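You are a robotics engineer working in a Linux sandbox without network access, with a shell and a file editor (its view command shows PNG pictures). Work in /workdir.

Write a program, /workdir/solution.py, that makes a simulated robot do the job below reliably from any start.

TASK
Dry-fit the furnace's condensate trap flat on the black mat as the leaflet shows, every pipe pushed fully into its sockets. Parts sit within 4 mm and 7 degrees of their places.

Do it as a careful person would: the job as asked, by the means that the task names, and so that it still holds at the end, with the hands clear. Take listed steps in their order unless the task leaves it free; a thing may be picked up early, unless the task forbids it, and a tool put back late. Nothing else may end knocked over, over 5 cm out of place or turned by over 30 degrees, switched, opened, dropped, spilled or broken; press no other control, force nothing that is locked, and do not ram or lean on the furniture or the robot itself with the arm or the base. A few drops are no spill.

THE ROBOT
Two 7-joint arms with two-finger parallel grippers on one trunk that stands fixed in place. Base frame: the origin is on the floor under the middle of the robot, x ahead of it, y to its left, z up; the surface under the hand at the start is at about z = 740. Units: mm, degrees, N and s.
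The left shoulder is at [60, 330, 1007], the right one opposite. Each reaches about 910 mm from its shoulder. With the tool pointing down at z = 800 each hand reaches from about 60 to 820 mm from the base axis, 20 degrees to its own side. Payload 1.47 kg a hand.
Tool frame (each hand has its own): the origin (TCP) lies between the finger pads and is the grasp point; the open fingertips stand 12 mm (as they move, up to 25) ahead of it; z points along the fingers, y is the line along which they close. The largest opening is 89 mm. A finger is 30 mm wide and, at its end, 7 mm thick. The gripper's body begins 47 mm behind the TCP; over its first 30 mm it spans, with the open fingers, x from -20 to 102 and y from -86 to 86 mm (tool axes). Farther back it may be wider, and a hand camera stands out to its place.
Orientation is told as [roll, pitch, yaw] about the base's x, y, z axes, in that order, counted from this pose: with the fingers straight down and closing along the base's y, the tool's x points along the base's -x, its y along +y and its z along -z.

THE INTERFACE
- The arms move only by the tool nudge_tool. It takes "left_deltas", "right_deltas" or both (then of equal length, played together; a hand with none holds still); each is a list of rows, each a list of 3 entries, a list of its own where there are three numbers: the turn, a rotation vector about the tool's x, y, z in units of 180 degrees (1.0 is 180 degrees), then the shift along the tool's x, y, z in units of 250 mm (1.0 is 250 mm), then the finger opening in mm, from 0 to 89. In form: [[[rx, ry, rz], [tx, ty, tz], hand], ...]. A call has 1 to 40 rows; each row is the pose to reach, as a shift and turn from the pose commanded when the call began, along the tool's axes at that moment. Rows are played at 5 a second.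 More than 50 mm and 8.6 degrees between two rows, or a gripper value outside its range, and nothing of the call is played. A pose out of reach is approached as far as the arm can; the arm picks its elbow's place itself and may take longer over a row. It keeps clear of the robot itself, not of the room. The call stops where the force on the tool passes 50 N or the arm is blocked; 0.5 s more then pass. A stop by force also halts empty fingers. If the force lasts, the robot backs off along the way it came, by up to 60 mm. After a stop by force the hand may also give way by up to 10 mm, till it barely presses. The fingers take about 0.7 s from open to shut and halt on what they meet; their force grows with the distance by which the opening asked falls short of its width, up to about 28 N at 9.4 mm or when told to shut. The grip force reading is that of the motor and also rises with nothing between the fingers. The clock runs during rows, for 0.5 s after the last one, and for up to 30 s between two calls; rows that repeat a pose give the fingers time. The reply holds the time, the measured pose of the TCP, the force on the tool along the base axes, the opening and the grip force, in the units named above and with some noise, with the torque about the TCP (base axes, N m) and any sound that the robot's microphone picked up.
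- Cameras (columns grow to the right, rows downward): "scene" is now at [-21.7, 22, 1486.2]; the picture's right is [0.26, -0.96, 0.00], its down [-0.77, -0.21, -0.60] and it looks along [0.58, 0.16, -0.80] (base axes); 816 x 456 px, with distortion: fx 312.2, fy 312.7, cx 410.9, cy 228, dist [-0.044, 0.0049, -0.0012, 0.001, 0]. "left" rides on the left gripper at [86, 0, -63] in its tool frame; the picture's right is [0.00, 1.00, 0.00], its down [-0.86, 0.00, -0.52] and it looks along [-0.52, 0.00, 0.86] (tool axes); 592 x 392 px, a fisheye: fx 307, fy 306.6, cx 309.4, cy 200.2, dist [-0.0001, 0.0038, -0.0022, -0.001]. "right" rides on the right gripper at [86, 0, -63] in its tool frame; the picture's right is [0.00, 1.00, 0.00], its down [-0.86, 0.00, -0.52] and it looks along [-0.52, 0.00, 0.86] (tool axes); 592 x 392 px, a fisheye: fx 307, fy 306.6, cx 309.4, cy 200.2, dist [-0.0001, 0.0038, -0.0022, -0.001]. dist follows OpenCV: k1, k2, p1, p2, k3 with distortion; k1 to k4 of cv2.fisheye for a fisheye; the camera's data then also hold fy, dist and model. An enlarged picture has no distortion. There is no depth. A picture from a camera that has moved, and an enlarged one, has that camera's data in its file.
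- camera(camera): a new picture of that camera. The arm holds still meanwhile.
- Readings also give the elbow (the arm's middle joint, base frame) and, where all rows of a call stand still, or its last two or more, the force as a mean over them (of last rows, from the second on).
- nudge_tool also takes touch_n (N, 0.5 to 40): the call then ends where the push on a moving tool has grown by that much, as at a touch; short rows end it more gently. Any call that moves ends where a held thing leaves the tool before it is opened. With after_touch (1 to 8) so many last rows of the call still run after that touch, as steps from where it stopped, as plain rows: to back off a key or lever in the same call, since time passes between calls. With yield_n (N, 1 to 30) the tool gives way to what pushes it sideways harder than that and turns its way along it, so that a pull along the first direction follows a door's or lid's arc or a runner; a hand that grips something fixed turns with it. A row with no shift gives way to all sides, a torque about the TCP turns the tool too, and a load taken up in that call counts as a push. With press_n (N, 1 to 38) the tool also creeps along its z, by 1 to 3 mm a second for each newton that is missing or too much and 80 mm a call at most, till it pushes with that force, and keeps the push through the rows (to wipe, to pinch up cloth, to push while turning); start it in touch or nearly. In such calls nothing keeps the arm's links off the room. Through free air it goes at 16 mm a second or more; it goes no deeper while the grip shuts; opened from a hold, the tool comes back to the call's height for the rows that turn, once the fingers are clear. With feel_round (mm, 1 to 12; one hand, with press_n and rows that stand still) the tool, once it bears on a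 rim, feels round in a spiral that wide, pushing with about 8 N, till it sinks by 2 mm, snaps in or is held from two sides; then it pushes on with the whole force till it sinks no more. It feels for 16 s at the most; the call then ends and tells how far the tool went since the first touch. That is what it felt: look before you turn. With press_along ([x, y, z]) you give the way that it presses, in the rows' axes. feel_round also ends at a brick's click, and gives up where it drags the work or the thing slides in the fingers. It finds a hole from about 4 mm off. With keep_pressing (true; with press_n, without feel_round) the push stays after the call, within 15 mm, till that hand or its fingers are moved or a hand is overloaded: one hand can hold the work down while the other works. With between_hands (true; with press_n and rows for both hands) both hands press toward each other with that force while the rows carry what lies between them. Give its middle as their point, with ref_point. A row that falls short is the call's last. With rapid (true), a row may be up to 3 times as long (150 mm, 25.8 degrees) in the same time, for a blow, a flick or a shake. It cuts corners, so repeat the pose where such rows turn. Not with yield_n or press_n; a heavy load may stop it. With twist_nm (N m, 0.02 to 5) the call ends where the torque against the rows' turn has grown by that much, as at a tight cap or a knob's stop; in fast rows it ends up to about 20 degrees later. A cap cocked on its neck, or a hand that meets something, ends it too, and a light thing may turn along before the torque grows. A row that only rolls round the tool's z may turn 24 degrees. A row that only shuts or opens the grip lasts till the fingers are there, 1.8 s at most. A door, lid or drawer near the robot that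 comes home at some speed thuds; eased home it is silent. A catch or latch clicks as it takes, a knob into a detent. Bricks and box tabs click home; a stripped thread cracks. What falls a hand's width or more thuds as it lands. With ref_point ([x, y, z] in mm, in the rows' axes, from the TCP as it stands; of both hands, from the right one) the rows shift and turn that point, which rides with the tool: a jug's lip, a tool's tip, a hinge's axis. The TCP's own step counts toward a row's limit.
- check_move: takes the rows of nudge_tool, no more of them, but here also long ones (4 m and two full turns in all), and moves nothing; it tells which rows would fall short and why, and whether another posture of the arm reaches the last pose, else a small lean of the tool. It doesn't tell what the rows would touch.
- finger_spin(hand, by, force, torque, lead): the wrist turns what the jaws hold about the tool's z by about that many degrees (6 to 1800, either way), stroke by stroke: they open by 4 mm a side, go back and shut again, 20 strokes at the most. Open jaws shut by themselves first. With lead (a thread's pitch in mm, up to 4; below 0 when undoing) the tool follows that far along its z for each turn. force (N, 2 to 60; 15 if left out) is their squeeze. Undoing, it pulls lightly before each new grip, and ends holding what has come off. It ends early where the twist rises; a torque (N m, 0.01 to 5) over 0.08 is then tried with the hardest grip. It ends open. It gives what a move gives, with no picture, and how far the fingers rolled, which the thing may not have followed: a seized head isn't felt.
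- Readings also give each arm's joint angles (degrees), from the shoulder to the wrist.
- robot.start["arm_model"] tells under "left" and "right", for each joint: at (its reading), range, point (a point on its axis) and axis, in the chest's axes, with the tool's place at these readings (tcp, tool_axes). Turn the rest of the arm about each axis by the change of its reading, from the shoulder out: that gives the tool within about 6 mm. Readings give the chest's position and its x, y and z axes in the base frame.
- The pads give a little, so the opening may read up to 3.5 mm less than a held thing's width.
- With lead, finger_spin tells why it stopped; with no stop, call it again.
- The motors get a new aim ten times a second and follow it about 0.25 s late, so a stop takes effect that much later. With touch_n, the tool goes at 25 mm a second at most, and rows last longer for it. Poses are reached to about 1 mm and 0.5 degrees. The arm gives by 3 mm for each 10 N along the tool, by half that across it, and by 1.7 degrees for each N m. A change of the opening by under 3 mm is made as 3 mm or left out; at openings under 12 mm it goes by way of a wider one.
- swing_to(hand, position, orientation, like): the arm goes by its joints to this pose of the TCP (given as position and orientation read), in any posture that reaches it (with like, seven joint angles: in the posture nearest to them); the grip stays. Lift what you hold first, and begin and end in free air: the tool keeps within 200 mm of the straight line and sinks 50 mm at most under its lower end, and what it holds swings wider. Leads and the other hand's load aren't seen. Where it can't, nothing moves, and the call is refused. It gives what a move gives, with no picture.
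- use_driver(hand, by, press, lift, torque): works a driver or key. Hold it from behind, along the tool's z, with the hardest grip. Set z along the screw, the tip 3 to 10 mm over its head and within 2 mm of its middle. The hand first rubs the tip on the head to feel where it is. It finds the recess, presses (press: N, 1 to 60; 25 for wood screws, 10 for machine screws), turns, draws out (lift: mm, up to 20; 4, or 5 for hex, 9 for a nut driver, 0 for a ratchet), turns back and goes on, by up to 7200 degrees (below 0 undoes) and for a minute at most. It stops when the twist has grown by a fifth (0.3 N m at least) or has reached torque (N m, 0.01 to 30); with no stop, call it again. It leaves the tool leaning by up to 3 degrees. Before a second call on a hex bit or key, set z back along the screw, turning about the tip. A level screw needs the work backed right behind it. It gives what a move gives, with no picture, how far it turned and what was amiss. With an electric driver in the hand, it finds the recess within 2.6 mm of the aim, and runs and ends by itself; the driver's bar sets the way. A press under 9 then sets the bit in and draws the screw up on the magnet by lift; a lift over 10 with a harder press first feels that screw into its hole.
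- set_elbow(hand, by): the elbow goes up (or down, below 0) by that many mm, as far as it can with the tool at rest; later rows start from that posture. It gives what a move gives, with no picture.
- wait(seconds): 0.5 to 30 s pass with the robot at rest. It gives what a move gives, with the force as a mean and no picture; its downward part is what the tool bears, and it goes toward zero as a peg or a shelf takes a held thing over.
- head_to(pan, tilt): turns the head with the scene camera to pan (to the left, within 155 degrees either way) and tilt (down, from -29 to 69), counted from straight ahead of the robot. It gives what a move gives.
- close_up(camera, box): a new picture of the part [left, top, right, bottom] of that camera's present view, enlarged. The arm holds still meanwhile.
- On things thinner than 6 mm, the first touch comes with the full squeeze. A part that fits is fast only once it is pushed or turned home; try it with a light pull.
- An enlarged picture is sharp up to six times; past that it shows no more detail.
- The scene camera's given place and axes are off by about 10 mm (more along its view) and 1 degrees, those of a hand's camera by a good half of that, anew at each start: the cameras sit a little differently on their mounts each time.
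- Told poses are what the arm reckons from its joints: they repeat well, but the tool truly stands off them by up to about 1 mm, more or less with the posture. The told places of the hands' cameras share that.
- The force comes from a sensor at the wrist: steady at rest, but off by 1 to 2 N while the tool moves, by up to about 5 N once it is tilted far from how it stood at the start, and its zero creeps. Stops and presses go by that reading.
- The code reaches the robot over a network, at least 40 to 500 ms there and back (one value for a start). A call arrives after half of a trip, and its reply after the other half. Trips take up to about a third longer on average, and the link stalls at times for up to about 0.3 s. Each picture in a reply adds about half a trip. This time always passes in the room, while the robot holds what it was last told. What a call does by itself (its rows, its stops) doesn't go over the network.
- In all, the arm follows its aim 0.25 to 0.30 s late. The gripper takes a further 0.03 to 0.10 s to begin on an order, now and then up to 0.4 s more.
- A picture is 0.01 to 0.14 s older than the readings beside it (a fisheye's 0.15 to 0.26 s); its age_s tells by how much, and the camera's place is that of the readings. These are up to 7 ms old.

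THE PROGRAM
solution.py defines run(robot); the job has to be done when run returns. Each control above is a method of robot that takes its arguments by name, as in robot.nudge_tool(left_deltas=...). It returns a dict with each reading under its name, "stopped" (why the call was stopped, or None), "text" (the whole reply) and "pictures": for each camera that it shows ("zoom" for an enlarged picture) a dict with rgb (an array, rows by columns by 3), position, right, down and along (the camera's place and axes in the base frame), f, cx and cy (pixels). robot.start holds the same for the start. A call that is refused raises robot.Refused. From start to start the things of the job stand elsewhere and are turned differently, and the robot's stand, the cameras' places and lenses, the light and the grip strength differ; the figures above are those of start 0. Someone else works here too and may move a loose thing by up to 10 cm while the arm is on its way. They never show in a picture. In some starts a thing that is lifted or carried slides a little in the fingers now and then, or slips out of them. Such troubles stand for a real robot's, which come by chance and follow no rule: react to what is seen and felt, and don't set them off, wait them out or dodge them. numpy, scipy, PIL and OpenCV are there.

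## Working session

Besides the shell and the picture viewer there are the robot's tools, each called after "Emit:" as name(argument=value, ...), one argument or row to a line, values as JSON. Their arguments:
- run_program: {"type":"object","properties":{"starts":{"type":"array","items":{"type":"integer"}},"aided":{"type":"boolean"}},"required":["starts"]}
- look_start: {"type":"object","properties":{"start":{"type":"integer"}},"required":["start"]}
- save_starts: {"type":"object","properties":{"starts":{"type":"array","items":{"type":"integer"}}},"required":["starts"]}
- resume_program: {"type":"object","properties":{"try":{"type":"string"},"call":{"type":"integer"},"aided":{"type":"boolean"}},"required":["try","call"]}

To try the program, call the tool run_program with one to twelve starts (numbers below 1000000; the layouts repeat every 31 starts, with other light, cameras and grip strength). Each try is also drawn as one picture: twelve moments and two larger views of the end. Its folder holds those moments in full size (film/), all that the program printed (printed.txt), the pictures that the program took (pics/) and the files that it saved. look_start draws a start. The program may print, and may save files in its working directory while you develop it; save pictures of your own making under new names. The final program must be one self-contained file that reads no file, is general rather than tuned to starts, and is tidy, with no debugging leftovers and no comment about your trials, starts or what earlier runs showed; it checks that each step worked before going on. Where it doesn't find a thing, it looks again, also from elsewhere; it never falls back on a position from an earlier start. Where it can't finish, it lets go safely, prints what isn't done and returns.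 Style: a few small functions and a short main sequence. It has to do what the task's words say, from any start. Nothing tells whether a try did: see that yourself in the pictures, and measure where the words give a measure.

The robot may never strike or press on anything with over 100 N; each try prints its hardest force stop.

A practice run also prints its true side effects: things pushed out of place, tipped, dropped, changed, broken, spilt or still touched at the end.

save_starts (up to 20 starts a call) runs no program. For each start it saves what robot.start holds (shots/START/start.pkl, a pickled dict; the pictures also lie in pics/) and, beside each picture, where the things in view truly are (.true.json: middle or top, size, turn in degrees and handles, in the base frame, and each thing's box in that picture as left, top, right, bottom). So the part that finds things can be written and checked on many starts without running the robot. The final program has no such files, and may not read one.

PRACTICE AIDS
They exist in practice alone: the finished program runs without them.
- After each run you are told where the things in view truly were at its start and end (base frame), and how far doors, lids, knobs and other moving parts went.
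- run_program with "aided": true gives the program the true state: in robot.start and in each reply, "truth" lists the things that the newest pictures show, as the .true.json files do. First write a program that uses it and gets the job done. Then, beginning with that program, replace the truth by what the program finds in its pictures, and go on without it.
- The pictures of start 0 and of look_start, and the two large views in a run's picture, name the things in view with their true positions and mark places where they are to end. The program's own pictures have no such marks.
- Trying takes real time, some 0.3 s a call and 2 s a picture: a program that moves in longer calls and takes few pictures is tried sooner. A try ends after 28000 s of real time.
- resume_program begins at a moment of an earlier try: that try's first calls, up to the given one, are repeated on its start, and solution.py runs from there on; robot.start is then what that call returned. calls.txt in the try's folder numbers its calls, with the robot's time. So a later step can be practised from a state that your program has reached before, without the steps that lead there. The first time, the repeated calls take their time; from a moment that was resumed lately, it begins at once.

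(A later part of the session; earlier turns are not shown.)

Emit:
run_program(
  starts=[2,4,7,1],
  aided=true,
)

```text
start 2: the program ran to its end; ended at 2088 s after 910 calls; force stops 0; side effects: none; picture: runs/020_start2/film.png
truly, at the start (base frame, mm): grey trap tee middle [514.0, -33.0, 757.0], turned -14.0 degrees; long drain pipe middle [459.0, 397.0, 753.0], turned -84.0 degrees; trap elbow middle [474.0, -154.0, 757.0], turned -118.0 degrees; short drain pipe middle [608.0, 244.0, 753.0], turned -105.0 degrees; trap elbow middle [606.0, -473.0, 757.0], turned 42.0 degrees; medium drain pipe middle [442.0, 347.0, 753.0], turned -87.0 degrees; white trap tee middle [606.0, -161.0, 757.0], turned -180.0 degrees; medium drain pipe middle [510.0, 154.0, 753.0], turned -104.0 degrees; short drain pipe middle [503.0, 238.0, 753.0], turned -99.0 degrees; hose barb middle [583.0, -387.0, 757.0], turned -56.0 degrees; short drain pipe middle [670.0, 354.0, 753.0], turned -98.0 degrees; cleanout cap middle [589.0, -308.0, 757.0], turned -104.0 degrees; short drain pipe middle [749.0, 222.0, 753.0], turned 7.0 degrees; threaded adapter middle [516.0, -255.0, 757.0], turned -94.0 degrees
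truly, at the end (base frame, mm): grey trap tee middle [553.0, 59.0, 757.0], turned 80.0 degrees; long drain pipe middle [471.0, 64.0, 756.0], turned -100.0 degrees; trap elbow middle [398.0, 66.0, 757.0], turned -100.0 degrees; short drain pipe middle [493.0, -82.0, 756.0], turned 169.0 degrees; trap elbow middle [387.0, -7.0, 757.0], turned -8.0 degrees; medium drain pipe middle [564.0, -45.0, 755.0], turned -100.0 degrees; white trap tee middle [500.0, -44.0, 757.0], turned -100.0 degrees; medium drain pipe middle [437.0, -24.0, 756.0], turned -98.0 degrees; short drain pipe middle [382.0, 31.0, 756.0], turned 171.0 degrees; hose barb middle [484.0, -147.0, 757.0], turned -101.0 degrees; short drain pipe middle [599.0, 41.0, 756.0], turned -101.0 degrees; cleanout cap middle [623.0, 36.0, 757.0], turned -101.0 degrees; short drain pipe middle [561.0, 96.0, 757.0], turned -7.0 degrees; threaded adapter middle [567.0, 129.0, 757.0], turned -12.0 degrees
Not done: the barb caught on the rim. Parts that are not fitted: 0.

start 4: the program ran to its end; ended at 1520 s after 746 calls; force stops 0; side effects: none; picture: runs/020_start4/film.png
truly, at the start (base frame, mm): grey trap tee middle [737.0, -203.0, 757.0], turned 149.0 degrees; long drain pipe middle [412.0, 459.0, 753.0], turned -93.0 degrees; trap elbow middle [694.0, -33.0, 757.0], turned -100.0 degrees; short drain pipe middle [574.0, 338.0, 753.0], turned -97.0 degrees; trap elbow middle [525.0, -138.0, 757.0], turned 97.0 degrees; medium drain pipe middle [492.0, 402.0, 753.0], turned -103.0 degrees; white trap tee middle [593.0, 101.0, 757.0], turned 74.0 degrees; medium drain pipe middle [571.0, 263.0, 753.0], turned -63.0 degrees; short drain pipe middle [610.0, 394.0, 753.0],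 turned -108.0 degrees; hose barb middle [442.0, -297.0, 757.0], turned -108.0 degrees; short drain pipe middle [708.0, 481.0, 753.0], turned -108.0 degrees; cleanout cap middle [612.0, -159.0, 757.0], turned -89.0 degrees; short drain pipe middle [662.0, 311.0, 753.0], turned 12.0 degrees; threaded adapter middle [522.0, -209.0, 757.0], turned -118.0 degrees
truly, at the end (base frame, mm): grey trap tee middle [551.0, 52.0, 757.0], turned 87.0 degrees; long drain pipe middle [467.0, 48.0, 756.0], turned -94.0 degrees; trap elbow middle [386.0, -31.0, 757.0], turned -5.0 degrees; short drain pipe middle [380.0, 7.0, 756.0], turned 173.0 degrees; trap elbow middle [394.0, 44.0, 757.0], turned -95.0 degrees; medium drain pipe middle [561.0, -53.0, 755.0], turned -93.0 degrees; white trap tee middle [498.0, -59.0, 757.0], turned -94.0 degrees; medium drain pipe middle [437.0, -45.0, 756.0], turned -94.0 degrees; short drain pipe middle [553.0, 91.0, 756.0], turned 177.0 degrees; hose barb middle [442.0, -297.0, 757.0], turned -108.0 degrees; short drain pipe middle [627.0, 38.0, 753.0], turned -94.0 degrees; cleanout cap middle [612.0, -159.0, 757.0], turned -89.0 degrees; short drain pipe middle [495.0, -99.0, 755.0], turned 140.0 degrees; threaded adapter middle [512.0, -301.0, 757.0], turned 62.0 degrees
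Not done: the trap was not where it had been. Parts that are not fitted: 14.

start 7: the program ran to its end; ended at 401 s after 154 calls; force stops 0; side effects: ct drop on the floor; picture: runs/020_start7/film.png
truly, at the start (base frame, mm): grey trap tee middle [636.0, 218.0, 757.0], turned -120.0 degrees; long drain pipe middle [597.0, 553.0, 753.0], turned -100.0 degrees; trap elbow middle [645.0, 108.0, 757.0], turned -24.0 degrees; short drain pipe middle [729.0, 277.0, 753.0], turned -86.0 degrees; trap elbow middle [560.0, -313.0, 757.0], turned 170.0 degrees; medium drain pipe middle [554.0, 466.0, 753.0], turned -107.0 degrees; white trap tee middle [636.0, -10.0, 757.0], turned 31.0 degrees; medium drain pipe middle [526.0, 333.0, 753.0], turned -112.0 degrees; short drain pipe middle [670.0, 402.0, 753.0], turned -125.0 degrees; hose barb middle [663.0, -226.0, 757.0], turned -87.0 degrees; short drain pipe middle [833.0, 529.0, 753.0], turned -76.0 degrees; cleanout cap middle [768.0, -6.0, 757.0], turned -106.0 degrees; short drain pipe middle [794.0, 370.0, 753.0], turned -20.0 degrees; threaded adapter middle [653.0, -111.0, 757.0], turned -63.0 degrees
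truly, at the end (base frame, mm): grey trap tee middle [530.0, 56.0, 757.0], turned 90.0 degrees; long drain pipe middle [628.0, 48.0, 13.0], turned -90.0 degrees; trap elbow middle [645.0, 108.0, 757.0], turned -24.0 degrees; short drain pipe middle [729.0, 277.0, 753.0], turned -86.0 degrees; trap elbow middle [560.0, -313.0, 757.0], turned 170.0 degrees; medium drain pipe middle [554.0, 466.0, 753.0], turned -107.0 degrees; white trap tee middle [705.0, -288.0, 757.0], turned -59.0 degrees; medium drain pipe middle [526.0, 333.0, 753.0], turned -112.0 degrees; short drain pipe middle [670.0, 402.0, 753.0], turned -125.0 degrees; hose barb middle [663.0, -226.0, 757.0], turned -87.0 degrees; short drain pipe middle [833.0, 529.0, 753.0], turned -76.0 degrees; cleanout cap middle [768.0, -6.0, 757.0], turned -106.0 degrees; short drain pipe middle [794.0, 370.0, 753.0], turned -20.0 degrees; threaded adapter middle [653.0, -111.0, 757.0], turned -63.0 degrees
Not done: the long pipe is not to be seen. Parts that are not fitted: 13.

start 1: the program ran to its end; ended at 1525 s after 696 calls; force stops 0; side effects: none; picture: runs/020_start1/film.png
truly, at the start (base frame, mm): grey trap tee middle [493.0, -104.0, 757.0], turned 136.0 degrees; long drain pipe middle [452.0, 472.0, 753.0], turned -73.0 degrees; trap elbow middle [455.0, 15.0, 757.0], turned 121.0 degrees; short drain pipe middle [524.0, 268.0, 753.0], turned -96.0 degrees; trap elbow middle [398.0, -343.0, 757.0], turned -157.0 degrees; medium drain pipe middle [480.0, 398.0, 753.0], turned -75.0 degrees; white trap tee middle [577.0, -451.0, 757.0], turned -130.0 degrees; medium drain pipe middle [430.0, 273.0, 753.0], turned -95.0 degrees; short drain pipe middle [619.0,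 355.0, 753.0], turned -101.0 degrees; hose barb middle [518.0, -301.0, 757.0], turned -85.0 degrees; short drain pipe middle [714.0, 435.0, 753.0], turned -56.0 degrees; cleanout cap middle [588.0, -232.0, 757.0], turned -70.0 degrees; short drain pipe middle [704.0, 235.0, 753.0], turned 12.0 degrees; threaded adapter middle [590.0, -321.0, 757.0], turned -60.0 degrees; leaflet middle [773.0, -31.0, 873.0], turned -89.0 degrees
truly, at the end (base frame, mm): grey trap tee middle [534.0, 47.0, 757.0], turned 85.0 degrees; long drain pipe middle [451.0, 45.0, 756.0], turned -88.0 degrees; trap elbow middle [378.0, 43.0, 757.0], turned -94.0 degrees; short drain pipe middle [365.0, 6.0, 756.0], turned 176.0 degrees; trap elbow middle [372.0, -33.0, 757.0], turned -4.0 degrees; medium drain pipe middle [549.0, -51.0, 755.0], turned -92.0 degrees; white trap tee middle [486.0, -58.0, 757.0], turned -92.0 degrees; medium drain pipe middle [424.0, -45.0, 756.0], turned -93.0 degrees; short drain pipe middle [537.0, 84.0, 756.0], turned 177.0 degrees; hose barb middle [518.0, -301.0, 757.0], turned -85.0 degrees; short drain pipe middle [584.0, 32.0, 755.0], turned -96.0 degrees; cleanout cap middle [634.0, 27.0, 757.0], turned -96.0 degrees; short drain pipe middle [484.0, -100.0, 755.0], turned 135.0 degrees; threaded adapter middle [539.0, 119.0, 757.0], turned 105.0 degrees
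Not done: the trap was not where it had been. Parts that are not fitted: 14.
```

```bash
cd /workdir; grep -B3 -m5 "leaflet hit" tmp/mock/2/log.txt | cut -c1-200; grep "leaflet hit" tmp/mock/2/log.txt | cut -c1-100 | awk '{print $1}' | uniq -c
```

```text
[248 t526]      TRUE worst 0.2 G-frame 0.2 frame err [ 0.1 -0.2 -0. ] | 0:0.0,0.0,-0 1:0.1,-0.1,0z757 2:0.0,-0.1,0 3:-0.1,-0.1,-0z757 4:-0.1,-0.1,-0 5:-0.1,0.1,0z757 6:30.1,0.1,-0
[251 t535]   measure r trap [540.1  45.    0.1] | 0:0.0,0.0,-0.0 4:-0.1,0.0,-0.1 5:-0.1,0.1,0.0 6:30.1,0.1,-0.0
[251 t535]      TRUE worst 0.2 G-frame 0.2 frame err [ 0.  0. -0.] | 0:0.0,0.0,-0 1:0.1,-0.1,0z757 2:0.0,-0.1,0 3:-0.1,-0.1,-0z757 4:-0.1,-0.1,-0 5:-0.1,0.1,0z757 6:30.1,0.1,-0
[253 t537] MOCK leaflet hit right [570.1 -49.  792.7   0.   16. ]
[253 t537] MOCK leaflet hit right [570.1 -49.  770.1  -0.   16. ]
[254 t540] MOCK leaflet hit right [570.1 -49.  770.1  -0.   16. ]
[254 t540] MOCK leaflet hit right [570.1 -49.  770.1  -0.   16. ]
[259 t553]   lift_pipe ok
[260 t553] MOCK leaflet hit right [567.1 -49.  770.2   0.   16. ]
      2 [253
      2 [254
      3 [260
      2 [261
      1 [330
      2 [331
      1 [332
      1 [339
      2 [340
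      2 [341
      4 [346
      9 [347
      1 [467
      2 [468
      1 [477
      2 [478
```

```bash
cd /workdir && cut -c1-230 runs/020_start7/log.txt | head -40; sed -n '/^9[0-9] /,/^11[0-9] /p' runs/020_start7/trace.txt | cut -c1-150 | head -5
```

```text
[37 t120] survey edge 310.0 14 parts [array([ 4.7,  1.4, -9.3, -0.2,  0.1,  0.5]), array([ 0. , -1.1, -1.8, -0.2,  0.7,  0. ])]
[37 t120] STEP 0
[39 t135]  examine r white tee [627.4 -15.7  30.8] s1.00 err[-0.3 -0.7 -0.2] z757.0 tilt0
[39 t135]  carry r white tee w 52.6 [635.7 -10.7 764.7 120.8   0. ] -> [ 704.9 -288.4  764.7   30.6    0. ]
[52 t161]  examine l grey tee [641.5 226.4 240.4] s1.00 err[ 0.7 -0.   0.4] z757.0 tilt0
[52 t161]  carry l grey tee w 72 [641.5 226.4 760.5 420.4   0. ] -> [530.   45.  760.5 270.    0. ]
[63 t182]   stage ok
[66 t190]  examine l grey tee [531.4  46.2  90. ] s0.99 err[ 1.4 -0.1  0. ] z757.0 tilt0
[66 t190] STEP 1 long pipe
[66 t190]  joint r (180, 8, 0, 0, 0)
[68 t195]  examine l long pipe [598.3 552.5 169.5] s1.00 err[ 1.3 -0.5 -0.5] z753.0 tilt90
[68 t195]  carry l long pipe w 26 [598.3 552.5 767.5 349.5   0. ] -> [419.4  46.2 767.5 360.    0. ]
[81 t218]   reply: heard: thud, thud
[82 t219]   stage ok
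[84 t221]   measure l trap [530.9  46.3   0.1] | 0:-0.0,-0.0,-0.0
[84 t221]      TRUE worst 0.0 G-frame 0.0 frame err [0.9 0.  0.1] | 0:-0.0,0.0,0
[87 t231] TROUBLE in measure the long pipe was not where it had been
[88 t237] SEARCH ()
[110 t283]  found 12 loose 1 laid
[110 t283] STEP 1 long pipe
[110 t283]  joint r (180, 8, 0, 0, 0)
[110 t283] TROUBLE in stage the long pipe is not to be seen
[110 t283] SEARCH ()
[132 t342]  found 12 loose 1 laid
[132 t342] STEP 1 long pipe
[132 t342]  joint r (180, 8, 0, 0, 0)
[132 t342] TROUBLE in stage the long pipe is not to be seen
[132 t342] SEARCH ()
[154 t401]  found 12 loose 1 laid
[154 t401] STEP 1 long pipe
[154 t401]  joint r (180, 8, 0, 0, 0)
[154 t401] TROUBLE in stage the long pipe is not to be seen
[154 t401] PRINT Not done: the long pipe is not to be seen. Parts that are not fitted: 13.
[154 t401] END
90 camera
91 244.3 l 10 [579.6, 170.8, 1031.6] [0.1, 19.9, -89.9] F [0.0, -0.1, 0.1] M [0.04, 0.0, 0.01] o 88.8 0.2 | [380.9, -419.7, 1000.4] [0.2, 0.2, -179.8]
92 camera
93 248.8 l 18 [493.5, 280.0, 997.9] [0.0, 14.6, 179.8] F [-0.1, -0.3, 0.2] M [0.04, 0.0, 0.01] o 88.8 0.0 | [380.9, -419.6, 1000.5] [0.2, 0.2, -179.7]
94 camera
```

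```bash
cd /workdir && grep -v "examine\|carry\|stage ok\|back_up ok" runs/020_start2/log.txt | cut -c1-250 | head -120
```

```text
[37 t127] survey edge 327.5 14 parts [array([ 1.6, -6.7, -3.5, -0.1, -0.1,  0.1]), array([-1.5,  2.7, -1.6, -0.1,  0.1,  0.1])]
[37 t127] STEP 0
[56 t175] STEP 1 long pipe
[56 t175]  joint r (180, 8, 0, 0, 0)
[74 t207]   measure l trap [547.2  44.2   0.2] | 0:-0.0,-0.0,0.0
[74 t207]      TRUE worst 0.0 G-frame 0.0 frame err [-0.8 -0.1  0.2] | 0:-0.0,0.0,0 1:30.0,0.7,0z753
[77 t219]   measure r trap [548.4  45.5  -0.3] | 0:-0.0,-0.0,0.0 1:29.7,-0.8,0.7
[77 t219]      TRUE worst 0.0 G-frame 0.0 frame err [ 0.4  1.2 -0.3] | 0:-0.0,0.0,0 1:30.0,0.7,0z753
[94 t254]   enter ok
[95 t256]   reply: stopped in row 11 (right hand): the force on the tool changed by as much as was asked; the commanded pose now lies on the row's line, as far along as the tool got
[100 t265]   slide_in ok
[103 t269]   measure r trap [550.2  46.8  -0.2] | 0:0.3,0.1,-0.4 1:-0.7,-0.0,-0.1
[103 t269]      TRUE worst 0.0 G-frame 0.3 frame err [ 1.2  0.5 -0.4] | 0:-0.0,0.0,-0 1:0.0,-0.0,-0z755
[103 t269] STEP 2 elbow
[103 t269]  joint l (180, 16, 0, 0, 18)
[115 t296]   measure r trap [549.7  46.6  -0.2] | 0:-0.1,0.0,0.3 1:-4.5,-0.1,-0.2
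[115 t296]      TRUE worst 0.0 G-frame 0.3 frame err [ 0.7  0.3 -0.4] | 0:-0.0,0.0,-0 1:0.0,-0.0,-0z755 2:27.5,2.2,-1
[118 t308]   measure l trap [551.3  45.9  -0.2] | 1:2.6,-0.0,-0.1 2:30.4,1.2,-0.9
[118 t308]      TRUE worst 0.0 G-frame 0.3 frame err [ 2.3 -0.4 -0.4] | 0:-0.0,0.0,-0 1:0.0,-0.0,-0z755 2:27.5,2.2,-1
[127 t328] TROUBLE in lift_pipe the right hand did not get a grip
[134 t345] SEARCH ()
[156 t396]  found 11 loose 3 laid
[156 t396] STEP 2 elbow
[156 t396]  joint l (180, 16, 0, 0, 18)
[158 t416]   measure r trap [549.8  47.   -0.2] | 0:0.0,0.1,-0.2
[158 t416]      TRUE worst 0.5 G-frame 1.2 frame err [0.3 0.7 0.2] | 0:-0.5,-0.1,0 1:0.5,0.1,0z755 2:28.0,0.1,-1
[161 t428]   measure l trap [551.5  46.2  -0.1] | 1:2.5,-0.0,-0.1 2:30.4,1.1,-0.5
[161 t428]      TRUE worst 0.5 G-frame 1.2 frame err [ 2.  -0.2  0.3] | 0:-0.5,-0.1,0 1:0.5,0.1,0z755 2:28.0,0.1,-1
[172 t450]   lift_pipe ok
[177 t460]   enter ok
[185 t475]   reply: stopped in row 9 (left hand): the force on the tool changed by as much as was asked; the commanded pose now lies on the row's line, as far along as the tool got
[190 t484]   slide_in ok
[193 t488]   measure l trap [551.2  45.8  -0.4] | 1:0.0,-0.0,0.1 2:0.1,-0.0,-0.0
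[193 t488]      TRUE worst 0.3 G-frame 0.7 frame err [-0.9 -0.7 -0.3] | 0:0.1,-0.2,0 1:0.1,0.3,0z756 2:-0.2,-0.2,0
[193 t488] STEP 3 short pipe
[193 t488]  joint r (180, 16, 0, 9, 0)
[207 t522]   measure l trap [551.3  45.8  -0.4] | 1:0.0,0.0,0.1 2:-0.1,0.0,-0.1 3:31.5,0.6,0.4
[207 t522]      TRUE worst 0.3 G-frame 0.7 frame err [-0.8 -0.7 -0.2] | 0:0.1,-0.2,0 1:0.1,0.3,0z756 2:-0.2,-0.2,0 3:31.9,0.9,0z753
[210 t532]   measure r trap [552.2  46.8  -0.3] | 1:0.0,-0.1,-0.0 2:-0.3,0.1,-0.1 3:31.4,0.5,0.4
[210 t532]      TRUE worst 0.3 G-frame 0.7 frame err [ 0.1  0.3 -0.2] | 0:0.1,-0.2,0 1:0.1,0.3,0z756 2:-0.2,-0.2,0 3:31.9,0.9,0z753
[224 t561]   enter ok
[230 t574]   slide_in ok
[233 t578]   measure r trap [553.3  47.2  -0.9] | 1:0.0,0.0,0.2 2:0.3,-0.2,0.6 3:1.5,-0.1,-0.1
[233 t578]      TRUE worst 1.2 G-frame 2.4 frame err [ 0.4  0.7 -0.3] | 0:-0.9,-0.2,-0 1:-0.1,0.7,-0z756 2:0.6,0.6,1 3:1.1,0.4,-0z756
[233 t578] STEP 4 elbow
[233 t578]  joint r (180, 16, 0, 9, 0)
[249 t613]   measure l trap [552.1  46.3  -0.8] | 1:0.0,0.1,0.2 2:0.4,-0.4,0.8 3:-0.2,-0.1,-0.1 4:28.4,-0.6,-2.1
[249 t613]      TRUE worst 1.2 G-frame 2.4 frame err [-0.8 -0.2 -0.3] | 0:-0.9,-0.2,-0 1:-0.1,0.7,-0z756 2:0.6,0.6,1 3:1.1,0.4,-0z756 4:27.3,-0.1,-2
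[252 t622]   measure r trap [553.   47.4  -0.6] | 2:0.1,-0.0,0.5 3:0.1,-0.0,-0.3 4:28.0,-0.3,-2.2
[252 t622]      TRUE worst 1.2 G-frame 2.4 frame err [ 0.1  0.8 -0. ] | 0:-0.9,-0.2,-0 1:-0.1,0.7,-0z756 2:0.6,0.6,1 3:1.1,0.4,-0z756 4:27.3,-0.1,-2
[267 t652]   reply: stopped in row 13 (right hand): the force on the tool changed by as much as was asked; the commanded pose now lies on the row's line, as far along as the tool got
[270 t660]   reply: stopped in row 14 (right hand): the force on the tool changed by as much as was asked; the commanded pose now lies on the row's line, as far along as the tool got
[270 t660]   enter ok
[271 t661]   reply: stopped in row 3 (right hand): the force on the tool changed by as much as was asked; the commanded pose now lies on the row's line, as far along as the tool got
[276 t670]   slide_in ok
[279 t674]   measure r trap [555.   47.1  -3.1] | 2:-0.3,0.5,-0.7 3:-0.5,-0.3,0.0(s0.00) 4:17.5,-1.8,2.8
[279 t674]      TRUE worst 0.6 G-frame 1.6 frame err [0.1 0.9 0.3] | 0:-0.6,0.2,0 1:0.0,-0.2,0z756 2:0.2,0.2,-1 3:0.2,0.3,-1z756 4:17.9,-1.9,3
[282 t683]   measure l trap [553.7  46.3  -3.2] | 1:0.0,-0.1,-0.1 2:-0.2,0.4,-0.6 3:6.7,0.2,-0.7 4:17.4,-1.8,2.5
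[282 t683]      TRUE worst 0.6 G-frame 1.6 frame err [-1.2  0.1  0.3] | 0:-0.6,0.2,0 1:0.0,-0.2,0z756 2:0.2,0.2,-1 3:0.2,0.3,-1z756 4:17.9,-1.9,3
[285 t692]   measure r trap [554.2  47.1  -3.1] | 2:-0.3,0.3,-0.2 3:6.7,0.1,-0.6 4:17.4,-1.9,2.7
[285 t692]      TRUE worst 0.6 G-frame 1.6 frame err [-0.7  0.9  0.4] | 0:-0.6,0.2,0 1:0.0,-0.2,0z756 2:0.2,0.2,-1 3:0.2,0.3,-1z756 4:17.9,-1.9,3
[299 t721]   reply: stopped in row 12 (right hand): the force on the tool changed by as much as was asked; the commanded pose now lies on the row's line, as far along as the tool got
[301 t726]   reply: stopped in row 13 (right hand): the force on the tool changed by as much as was asked; the commanded pose now lies on the row's line, as far along as the tool got
[306 t737]   reply: stopped in row 14 (right hand): the force on the tool changed by as much as was asked; the commanded pose now lies on the row's line, as far along as the tool got
[306 t737]   enter ok
[307 t738]   reply: stopped in row 4 (right hand): the force on the tool changed by as much as was asked; the commanded pose now lies on the row's line, as far along as the tool got
[312 t747]   slide_in ok
[315 t751]   measure r trap [557.3  47.8  -5.6] | 2:-0.1,0.4,-0.3 3:-0.4,-0.1,0.0(s0.00) 4:18.4,-3.4,2.5
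[315 t751]      TRUE worst 0.6 G-frame 0.8 frame err [0.1 1.4 0.3] | 0:0.3,-0.0,-0 1:-0.3,0.2,-0z756 2:-0.2,0.4,-0 3:0.6,0.2,-0z756 4:18.7,-3.3,3
[318 t760]   measure l trap [556.6  46.4  -5.9] | 1:0.0,-0.1,-0.1 2:0.1,0.1,-0.0 3:21.5,0.2,-0.8 4:18.4,-3.6,2.4
[318 t760]      TRUE worst 0.6 G-frame 0.8 frame err [-0.7  0.   0.1] | 0:0.3,-0.0,-0 1:-0.3,0.2,-0z756 2:-0.2,0.4,-0 3:0.6,0.2,-0z756 4:18.7,-3.3,3
[321 t768]   measure r trap [557.1  47.6  -5.8] | 2:-0.2,0.4,-0.3 3:22.3,0.0,-0.9 4:18.4,-3.8,2.6
[321 t768]      TRUE worst 0.6 G-frame 0.8 frame err [-0.1  1.2  0.1] | 0:0.3,-0.0,-0 1:-0.3,0.2,-0z756 2:-0.2,0.4,-0 3:0.6,0.2,-0z756 4:18.7,-3.3,3
[338 t801]   reply: stopped in row 9 (right hand): the force on the tool changed by as much as was asked; the commanded pose now lies on the row's line, as far along as the tool got
[340 t806]   reply: stopped in row 11 (right hand): the force on the tool changed by as much as was asked; the commanded pose now lies on the row's line, as far along as the tool got
[345 t816]   reply: stopped in row 14 (right hand): the force on the tool changed by as much as was asked; the commanded pose now lies on the row's line, as far along as the tool got
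[350 t826]   reply: stopped in row 13 (right hand): the force on the tool changed by as much as was asked; the commanded pose now lies on the row's line, as far along as the tool got
[352 t830]   reply: stopped in row 4 (right hand): the force on the tool changed by as much as was asked; the commanded pose now lies on the row's line, as far along as the tool got
[357 t839]   reply: stopped in row 14 (right hand): the force on the tool changed by as much as was asked; the commanded pose now lies on the row's line, as far along as the tool got
[357 t839]   enter ok
[358 t841]   reply: stopped in row 4 (right hand): the force on the tool changed by as much as was asked; the commanded pose now lies on the row's line, as far along as the tool got
[363 t850]   slide_in ok
[366 t854]   measure r trap [560.2  47.8  -8.5] | 2:-0.0,0.0,0.5 3:-0.0,-0.0,0.0(s0.00) 4:18.6,-4.0,2.4
[366 t854]      TRUE worst 0.4 G-frame 1.7 frame err [-0.   1.2 -0. ] | 0:-0.3,-0.1,-1 1:0.1,0.3,-1z756 2:0.2,0.1,0 3:0.3,-0.0,0z756 4:18.1,-3.9,2
[366 t854] TROUBLE in join the elbow does not go fully home
[367 t859] SEARCH ()
[389 t910]  found 9 loose 5 laid
[389 t910] STEP 4 elbow
[389 t910]  joint r (180, 16, 0, 9, 0)
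[391 t930]   measure l trap [559.5  46.4  -8.6] | 1:0.0,-0.1,-0.1 2:0.2,-0.0,0.3 3:21.7,-0.1,-0.9 4:18.5,-4.0,2.6
[391 t930]      TRUE worst 0.4 G-frame 1.7 frame err [-0.6 -0.2 -0.2] | 0:-0.3,-0.1,-1 1:0.1,0.3,-1z756 2:0.2,0.1,0 3:0.3,-0.0,0z756 4:18.1,-3.9,2
[394 t939]   measure r trap [560.3  47.7  -8.4] | 2:-0.0,0.1,0.5 3:18.8,-0.5,-0.4 4:18.4,-4.0,2.3
[394 t939]      TRUE worst 0.4 G-frame 1.7 frame err [0.1 1.1 0. ] | 0:-0.3,-0.1,-1 1:0.1,0.3,-1z756 2:0.2,0.1,0 3:0.3,-0.0,0z756 4:18.1,-3.9,2
[413 t973]   reply: stopped in row 4 (right hand): the force on the tool changed by as much as was asked; the commanded pose now lies on the row's line, as far along as the tool got
[418 t980]   reply: stopped in row 3 (right hand): the force on the tool changed by as much as was asked; the commanded pose now lies on the row's line, as far along as the tool got
[421 t985]   reply: stopped in row 3 (right hand): the force on the tool changed by as much as was asked; the commanded pose now lies on the row's line, as far along as the tool got
[426 t994]   reply: stopped in row 12 (right hand): the force on the tool changed by as much as was asked; the commanded pose now lies on the row's line, as far along as the tool got
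[431 t1004]   reply: stopped in row 14 (right hand): the force on the tool changed by as much as was asked; the commanded pose now lies on the row's line, as far along as the tool got
[431 t1004]   enter ok
[437 t1017]   slide_in ok
[440 t1021]   measure r trap [561.5  48.1  -9.5] | 2:0.1,0.6,-0.6 3:-0.6,0.1,0.0(s0.00) 4:0.3,-0.7,0.8
[440 t1021]      TRUE worst 0.6 G-frame 0.9 frame err [0.5 1.3 0.3] | 0:-0.4,-0.3,-0 1:0.2,0.2,-0z756 2:0.3,0.5,-0 3:0.4,0.3,1z756 4:0.0,-0.5,1
[440 t1021] STEP 5 medium pipe
[440 t1021]  joint l (180, 16, 0, 9, 0)
[455 t1056]   measure r trap [561.5  48.6  -9.3] | 2:0.1,0.7,-0.5 3:-0.7,0.1,0.0(s0.00) 4:0.4,-0.4,0.5 5:30.5,-0.1,-0.5
[455 t1056]      TRUE worst 0.6 G-frame 0.9 frame err [0.5 1.8 0.5] | 0:-0.4,-0.3,-0 1:0.2,0.2,-0z756 2:0.3,0.5,-0 3:0.4,0.3,1z756 4:0.0,-0.5,1 5:30.8,-0.7,-0z753
[458 t1067]   measure l trap [561.1  45.9 -10. ] | 1:0.0,-0.0,-0.1 4:0.7,-0.6,1.2 5:30.5,-1.0,0.3
[458 t1067]      TRUE worst 0.6 G-frame 0.9 frame err [ 0.1 -0.9 -0.2] | 0:-0.4,-0.3,-0 1:0.2,0.2,-0z756 2:0.3,0.5,-0 3:0.4,0.3,1z756 4:0.0,-0.5,1 5:30.8,-0.7,-0z753
[468 t1095]   enter ok
[474 t1109]   slide_in ok
[477 t1113]   measure l trap [560.4  45.7 -10.1] | 1:0.0,-0.0,0.0 4:0.5,-0.3,0.6 5:0.1,-0.1,0.2
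[477 t1113]      TRUE worst 1.0 G-frame 0.8 frame err [-0.6 -0.8 -0.1] | 0:-0.4,-0.1,-0 1:0.3,0.2,-0z756 2:0.2,0.4,-1 3:-0.3,0.4,1z756 4:0.3,0.4,-0 5:0.8,0.5,-0z755
[477 t1113] STEP 6 white tee
[477 t1113]  joint l (180, 8, 0, 0, 18)
[490 t1150]   measure r trap [560.9  47.3  -9.8] | 2:-0.2,0.8,-0.9 3:-0.8,-0.2,0.0(s0.00) 4:0.3,-0.2,0.1 5:-2.0,0.0,-0.1
[490 t1150]      TRUE worst 1.0 G-frame 0.8 frame err [-0.   0.7  0.1] | 0:-0.4,-0.1,-0 1:0.3,0.2,-0z756 2:0.2,0.4,-1 3:-0.3,0.4,1z756 4:0.3,0.4,-0 5:0.8,0.5,-0z755 6:30.0,1.2,-0
[493 t1161]   measure l trap [560.1  46.   -9.9] | 0:-0.4,0.1,0.2 5:-2.9,-0.1,-0.0 6:30.7,0.9,-0.3
[493 t1161]      TRUE worst 1.0 G-frame 0.8 frame err [-0.9 -0.6  0. ] | 0:-0.4,-0.1,-0 1:0.3,0.2,-0z756 2:0.2,0.4,-1 3:-0.3,0.4,1z756 4:0.3,0.4,-0 5:0.8,0.5,-0z755 6:30.0,1.2,-0
[505 t1187]   lift_pipe ok
[510 t1196]   enter ok
```

```bash
cd /workdir && awk '$1>=68 && $1<=84' runs/020_start7/trace.txt | cut -c1-140; ls runs/020_start7/film runs/020_start7/pics | head -50
```

```text
68 camera
69 197.4 l 3 [598.5, 552.2, 811.9] [-0.3, -0.2, 169.3] F [-0.4, -0.3, -0.3] M [0.03, -0.05, 0.0] o 38.4 0.0 | [380.3, -420.5, 999.9] [0.2, 0
70 199.9 l 1 [597.7, 552.4, 767.8] [0.1, 0.1, 169.3] F [-0.3, 0.0, 0.1] M [0.01, -0.04, 0.01] o 38.4 0.0 | [380.3, -420.4, 999.9] [0.2, 0.1,
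71 201.2 l 3 [598.8, 552.6, 768.0] [0.1, 0.1, 169.8] F [-0.3, 0.0, 0.2] M [0.0, -0.04, 0.01] o 38.4 0.1 | [380.4, -420.4, 999.9] [0.2, 0.1, 
72 202.5 l 3 [598.7, 552.5, 766.8] [0.1, 0.1, 169.8] F [-0.2, 0.0, 0.1] M [-0.01, -0.03, 0.01] o 38.4 0.1 | [380.4, -420.4, 999.9] [0.2, 0.1
73 203.8 l 3 [597.7, 552.1, 768.1] [-0.3, -0.1, 169.3] F [-0.2, -0.4, 0.1] M [0.06, -0.03, 0.0] o 38.4 0.1 | [380.4, -420.4, 999.9] [0.2, 0.
74 205.1 l 2 [597.7, 552.1, 768.1] [-0.3, -0.1, 169.3] F [-0.4, -0.4, 0.1] M [0.07, -0.05, 0.0] o 25.9 28.0 | [380.4, -420.4, 999.9] [0.2, 0
75 206.4 l 3 [597.9, 552.3, 812.5] [0.3, -0.2, 169.4] F [-0.2, 0.0, -0.2] M [0.01, -0.02, 0.01] o 25.9 28.0 | [380.4, -420.3, 999.9] [0.2, 0
76 210.2 l 16 [420.4, 46.5, 810.3] [-0.2, 0.0, 180.0] F [-0.2, 0.0, -0.4] M [0.0, -0.02, 0.0] o 25.9 28.2 | [380.4, -420.3, 999.9] [0.3, 0.1
77 212.6 l 1 [418.9, 46.8, 768.0] [0.2, 0.1, -180.0] F [-0.5, 0.4, 1.7] M [0.02, -0.01, 0.01] o 25.9 27.7 | [380.3, -420.4, 999.9] [0.2, 0.1
78 214.0 l 3 [420.2, 45.5, 768.0] [-0.3, 0.0, 180.0] F [-1.0, 0.6, 2.6] M [0.06, -0.07, 0.01] o 25.9 28.1 | [380.4, -420.4, 999.8] [0.2, 0.1
79 215.3 l 3 [418.8, 46.7, 768.0] [0.2, 0.1, -180.0] F [-0.4, 0.0, 0.2] M [0.05, 0.0, 0.0] o 25.9 27.6 | [380.4, -420.4, 999.9] [0.2, 0.1, -
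80 216.6 l 3 [420.4, 45.7, 768.0] [0.2, 0.1, -180.0] F [0.1, -0.2, -0.1] M [0.01, -0.01, 0.0] o 25.9 27.8 | [380.4, -420.4, 999.9] [0.2, 0.1
81 217.9 l 2 [420.3, 46.0, 768.1] [0.0, 0.0, -180.0] F [-0.2, -0.1, -0.1] M [0.01, -0.03, 0.0] o 38.7 0.0 | [380.4, -420.3, 999.9] [0.2, 0.1
82 219.0 l 2 [418.2, 46.3, 812.9] [0.0, 0.1, -180.0] F [0.0, -0.4, -0.3] M [0.06, -0.01, 0.0] o 38.7 0.0 | [380.4, -420.4, 999.8] [0.2, 0.1,
83 221.0 l 7 [481.3, 45.9, 853.1] [0.0, 14.9, -180.0] F [-0.2, 0.1, -0.1] M [-0.02, -0.02, -0.01] o 88.8 0.0 | [380.4, -420.4, 999.9] [0.2, 
84 camera
runs/020_start7/film:
00_0s.png
01_23s.png
02_47s.png
03_95s.png
04_135s.png
05_161s.png
06_180s.png
07_213s.png
08_253s.png
09_300s.png
10_359s.png
11_401s.png

runs/020_start7/pics:
000_left.json
000_left.png
000_right.json
000_right.png
000_scene.json
000_scene.png
005_left.json
005_left.png
008_left.json
008_left.png
010_left.json
010_left.png
013_left.json
013_left.png
015_left.json
015_left.png
019_right.json
019_right.png
022_right.json
022_right.png
024_right.json
024_right.png
027_right.json
027_right.png
029_right.json
029_right.png
034_left.json
034_left.png
036_left.json
036_left.png
039_left.json
039_left.png
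043_right.json
043_right.png
046_right.json
```

View /workdir/runs/020_start7/film.png

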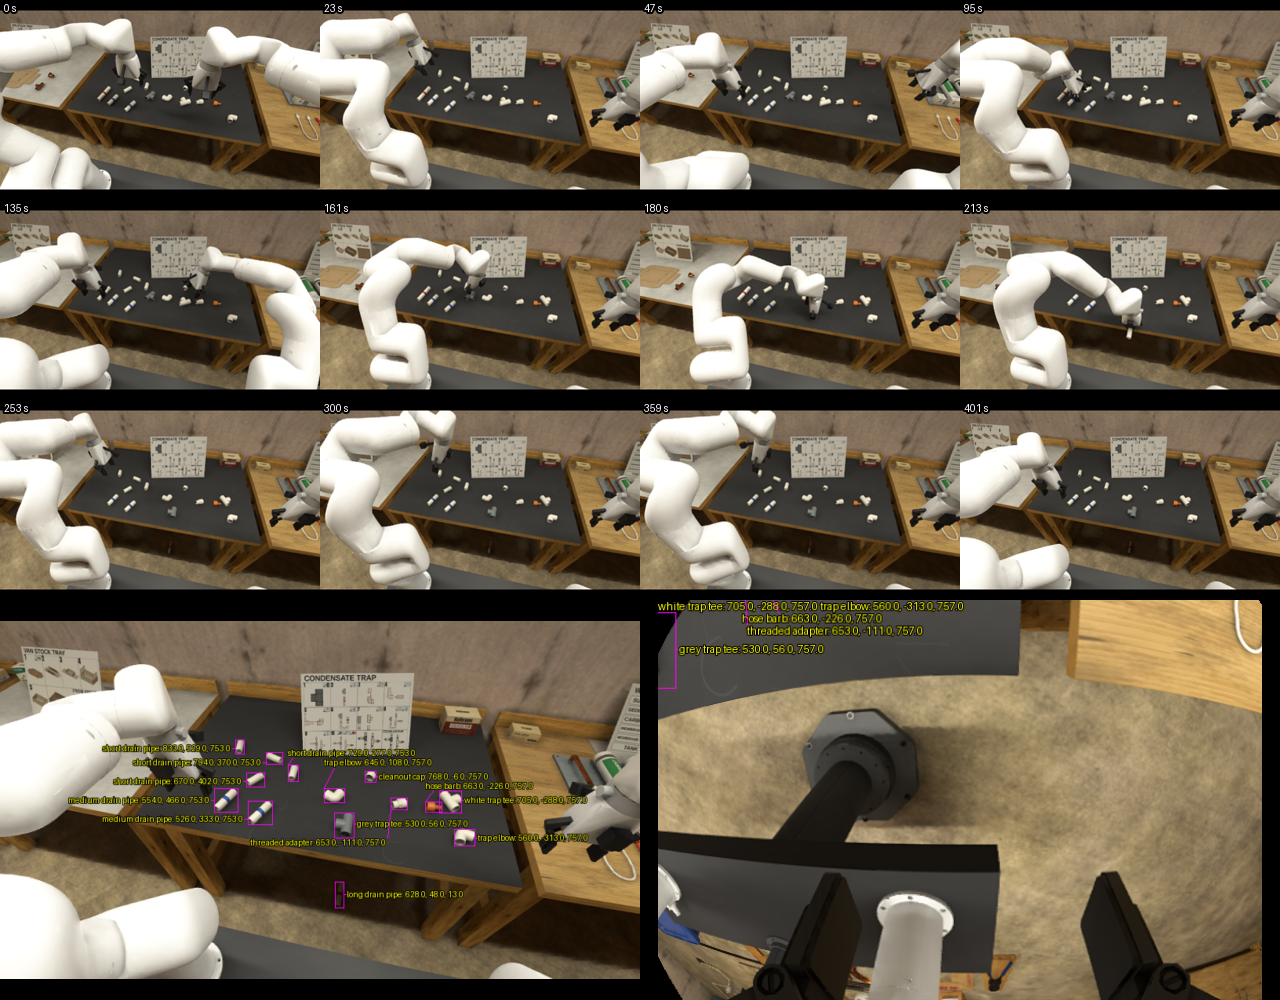

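```bash
cd /workdir && grep -v "examine\|carry\|stage ok\|back_up ok" runs/020_start2/log.txt | sed 's/: the force on the tool changed.*//' | sed -n '121,300p' | cut -c1-270 | grep -v "TRUE.* 0:-0.4,-0.1,-0 1:0.3" | awk '/TRUE/{ if (prev ~ /slide_in/) print; prev=""; next } /measure/{ if (prev ~ /slide_in/) print; next } {print; prev=$0}'
```

```text
[523 t1223]   slide_in ok
[526 t1227]   measure l trap [558.8  45.3 -10.6] | 0:-1.5,0.7,0.8 5:0.2,-0.1,-0.1 6:-0.3,0.0,0.0
[526 t1227]      TRUE worst 1.6 G-frame 3.8 frame err [-1.2 -0.2  0.3] | 0:-1.1,1.2,1 1:-0.5,-0.0,1z756 2:-0.6,-0.1,-1 3:0.8,0.9,-0z756 4:0.2,0.4,-0 5:-1.0,-0.2,-0z756 6:0.1,0.3,-0
[526 t1227] STEP 7 short pipe
[526 t1227]  joint r (180, 16, 0, 9, 0)
[559 t1299]   enter ok
[560 t1301]   reply: stopped in row 9 (right hand)
[565 t1310]   slide_in ok
[568 t1315]   measure r trap [558.9  47.2 -10.3] | 5:0.2,-0.1,-0.1 6:0.3,-0.0,-0.3 7:0.4,-0.0,-0.2
[568 t1315]      TRUE worst 1.4 G-frame 3.5 frame err [-1.1  1.3  0.6] | 0:-1.1,0.8,1 1:-0.5,-0.2,1z756 2:-0.6,-0.1,-1 3:0.8,1.0,-0z756 4:0.2,0.6,-0 5:-0.2,-0.2,1z756 6:-0.3,-0.4,-0 7:-0.0,0.2,-0z756
[568 t1315] STEP 8 medium pipe
[568 t1315]  joint l (180, 0, 0, 0, 0)
[594 t1382]   reply: right hand out of reach, approached as far as the arm can: row 3 (row 3: the arm would meet the other arm; short by 32.0 mm and 0.0 degrees)
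[594 t1382] TROUBLE in back_up the right hand did not reach its goal
[599 t1395] SEARCH ()
[621 t1445]  found 5 loose 9 laid
[621 t1445] STEP 8 medium pipe
[621 t1445]  joint l (180, 0, 0, 0, 0)
[647 t1520]   enter ok
[653 t1534]   slide_in ok
[656 t1537]   measure l trap [557.4  45.8 -10.5] | 0:-3.0,0.5,0.9 6:-0.1,0.3,-0.2 8:-0.3,0.0,0.4
[656 t1537]      TRUE worst 2.2 G-frame 5.5 frame err [-2.   0.4  0.6] | 0:-1.8,1.4,1 1:-1.2,-0.1,1z756 2:-0.4,-0.5,-2 3:0.2,0.3,-1z756 4:0.8,0.4,0 5:-1.0,0.2,0z756 6:-1.1,-0.3,0 7:1.0,0.6,0z756 8:0.1,-1.1,1z755
[656 t1537] STEP 9 short pipe
[656 t1537]  joint l (180, 16, 0, 9, 0)
[691 t1618]   enter ok
[697 t1630]   slide_in ok
[700 t1634]   measure l trap [559.7  47.4 -10.1] | 0:-0.2,0.3,0.1 1:-0.1,-0.2,0.6 9:2.0,0.4,-0.3
[700 t1634]      TRUE worst 3.6 G-frame 4.7 frame err [0.7 1.  0.8] | 0:-1.1,1.3,1 1:-0.5,0.1,1z756 2:-0.7,-0.9,-1 3:0.4,-0.0,-1z756 4:1.0,0.3,-0 5:-0.9,0.7,-0z756 6:-1.0,0.4,-0 7:1.7,0.7,-0z756 8:0.2,-0.1,1z755 9:3.6,0.4,-41z756
[700 t1634] STEP 10 short pipe
[700 t1634]  joint l (180, 0, 0, 0, 0)
[735 t1716]   enter ok
[741 t1730]   slide_in ok
[744 t1734]   measure l trap [556.6  47.  -10.3] | 0:0.6,0.0,-0.0 9:2.2,-0.2,-0.9 10:-0.0,0.1,-0.0
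[744 t1734]      TRUE worst 3.8 G-frame 4.2 frame err [-0.1 -0.9 -0.1] | 0:0.7,0.4,-1 1:1.1,0.4,-1z756 2:0.2,0.4,0 3:-0.4,0.1,1z756 4:-0.0,-1.0,0 5:0.3,0.3,-1z756 6:0.2,0.9,-1 7:2.2,0.1,-1z756 8:1.4,1.3,0z755 9:3.7,-0.7,-38z755 10:0.1,0.6,0z756
[744 t1734] STEP 11 adapter
[744 t1734]  joint l (180, 16, 0, 9, 0)
[780 t1812]   enter ok
[781 t1815]   reply: stopped in row 10 (left hand)
[786 t1824]   slide_in ok
[789 t1828]   measure l trap [556.4  47.8 -10.3] | 0:0.1,-0.1,0.1 9:-0.1,-0.1,0.0(s0.00) 11:-0.5,0.0,0.0
[789 t1828]      TRUE worst 3.5 G-frame 4.6 frame err [-0.8  0.5 -0. ] | 0:1.1,0.9,0 1:0.7,0.8,-1z756 2:0.8,0.4,0 3:-0.4,0.5,1z756 4:0.2,0.3,0 5:-0.0,0.2,-1z756 6:-0.1,0.5,-1 7:1.9,0.3,-1z756 8:1.1,0.7,0z755 9:0.3,-0.7,0z756 10:3.5,-0.7,0z755 11:21.3,-0.4,178
[789 t1828] STEP 12 cap
[789 t1828]  joint l (180, 0, 0, 0, 0)
[829 t1922]   reply: stopped in row 12 (left hand)
[831 t1928]   reply: stopped in row 13 (left hand)
[835 t1936]   enter ok
[841 t1951]   slide_in ok
[844 t1954]   measure l trap [551.6  48.7 -10.3] | 0:0.2,0.6,0.7 10:-0.2,-0.6,0.0(s0.00) 12:0.7,0.0,-0.6
[844 t1954]      TRUE worst 14.0 G-frame 16.2 frame err [-2.8 -0.7 -0.8] | 0:3.0,-0.5,-0 1:2.7,0.5,-0z756 2:2.6,0.2,-0 3:-0.4,2.0,2z756 4:0.2,1.2,1 5:-1.1,0.8,-1z756 6:1.8,1.6,-1 7:2.9,-0.9,-1z756 8:3.0,2.6,-0z755 9:0.0,-1.2,3z757 10:-1.6,0.9,-1z756 11:10.1,9.7,88 12:-0
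[844 t1954] STEP 13 barb
[844 t1954]  joint r (180, 16, 0, 9, 0)
[884 t2038]   reply: stopped in row 9 (right hand)
[888 t2045]   reply: stopped in row 3 (right hand)
[893 t2054]   reply: stopped in row 10 (right hand)
[898 t2063]   reply: stopped in row 12 (right hand)
[900 t2068]   reply: stopped in row 12 (right hand)
[903 t2073]   reply: stopped in row 2 (right hand)
[904 t2074] TROUBLE in enter the barb caught on the rim
[904 t2074] PRINT Not done: the barb caught on the rim. Parts that are not fitted: 0.
[910 t2088] END
```

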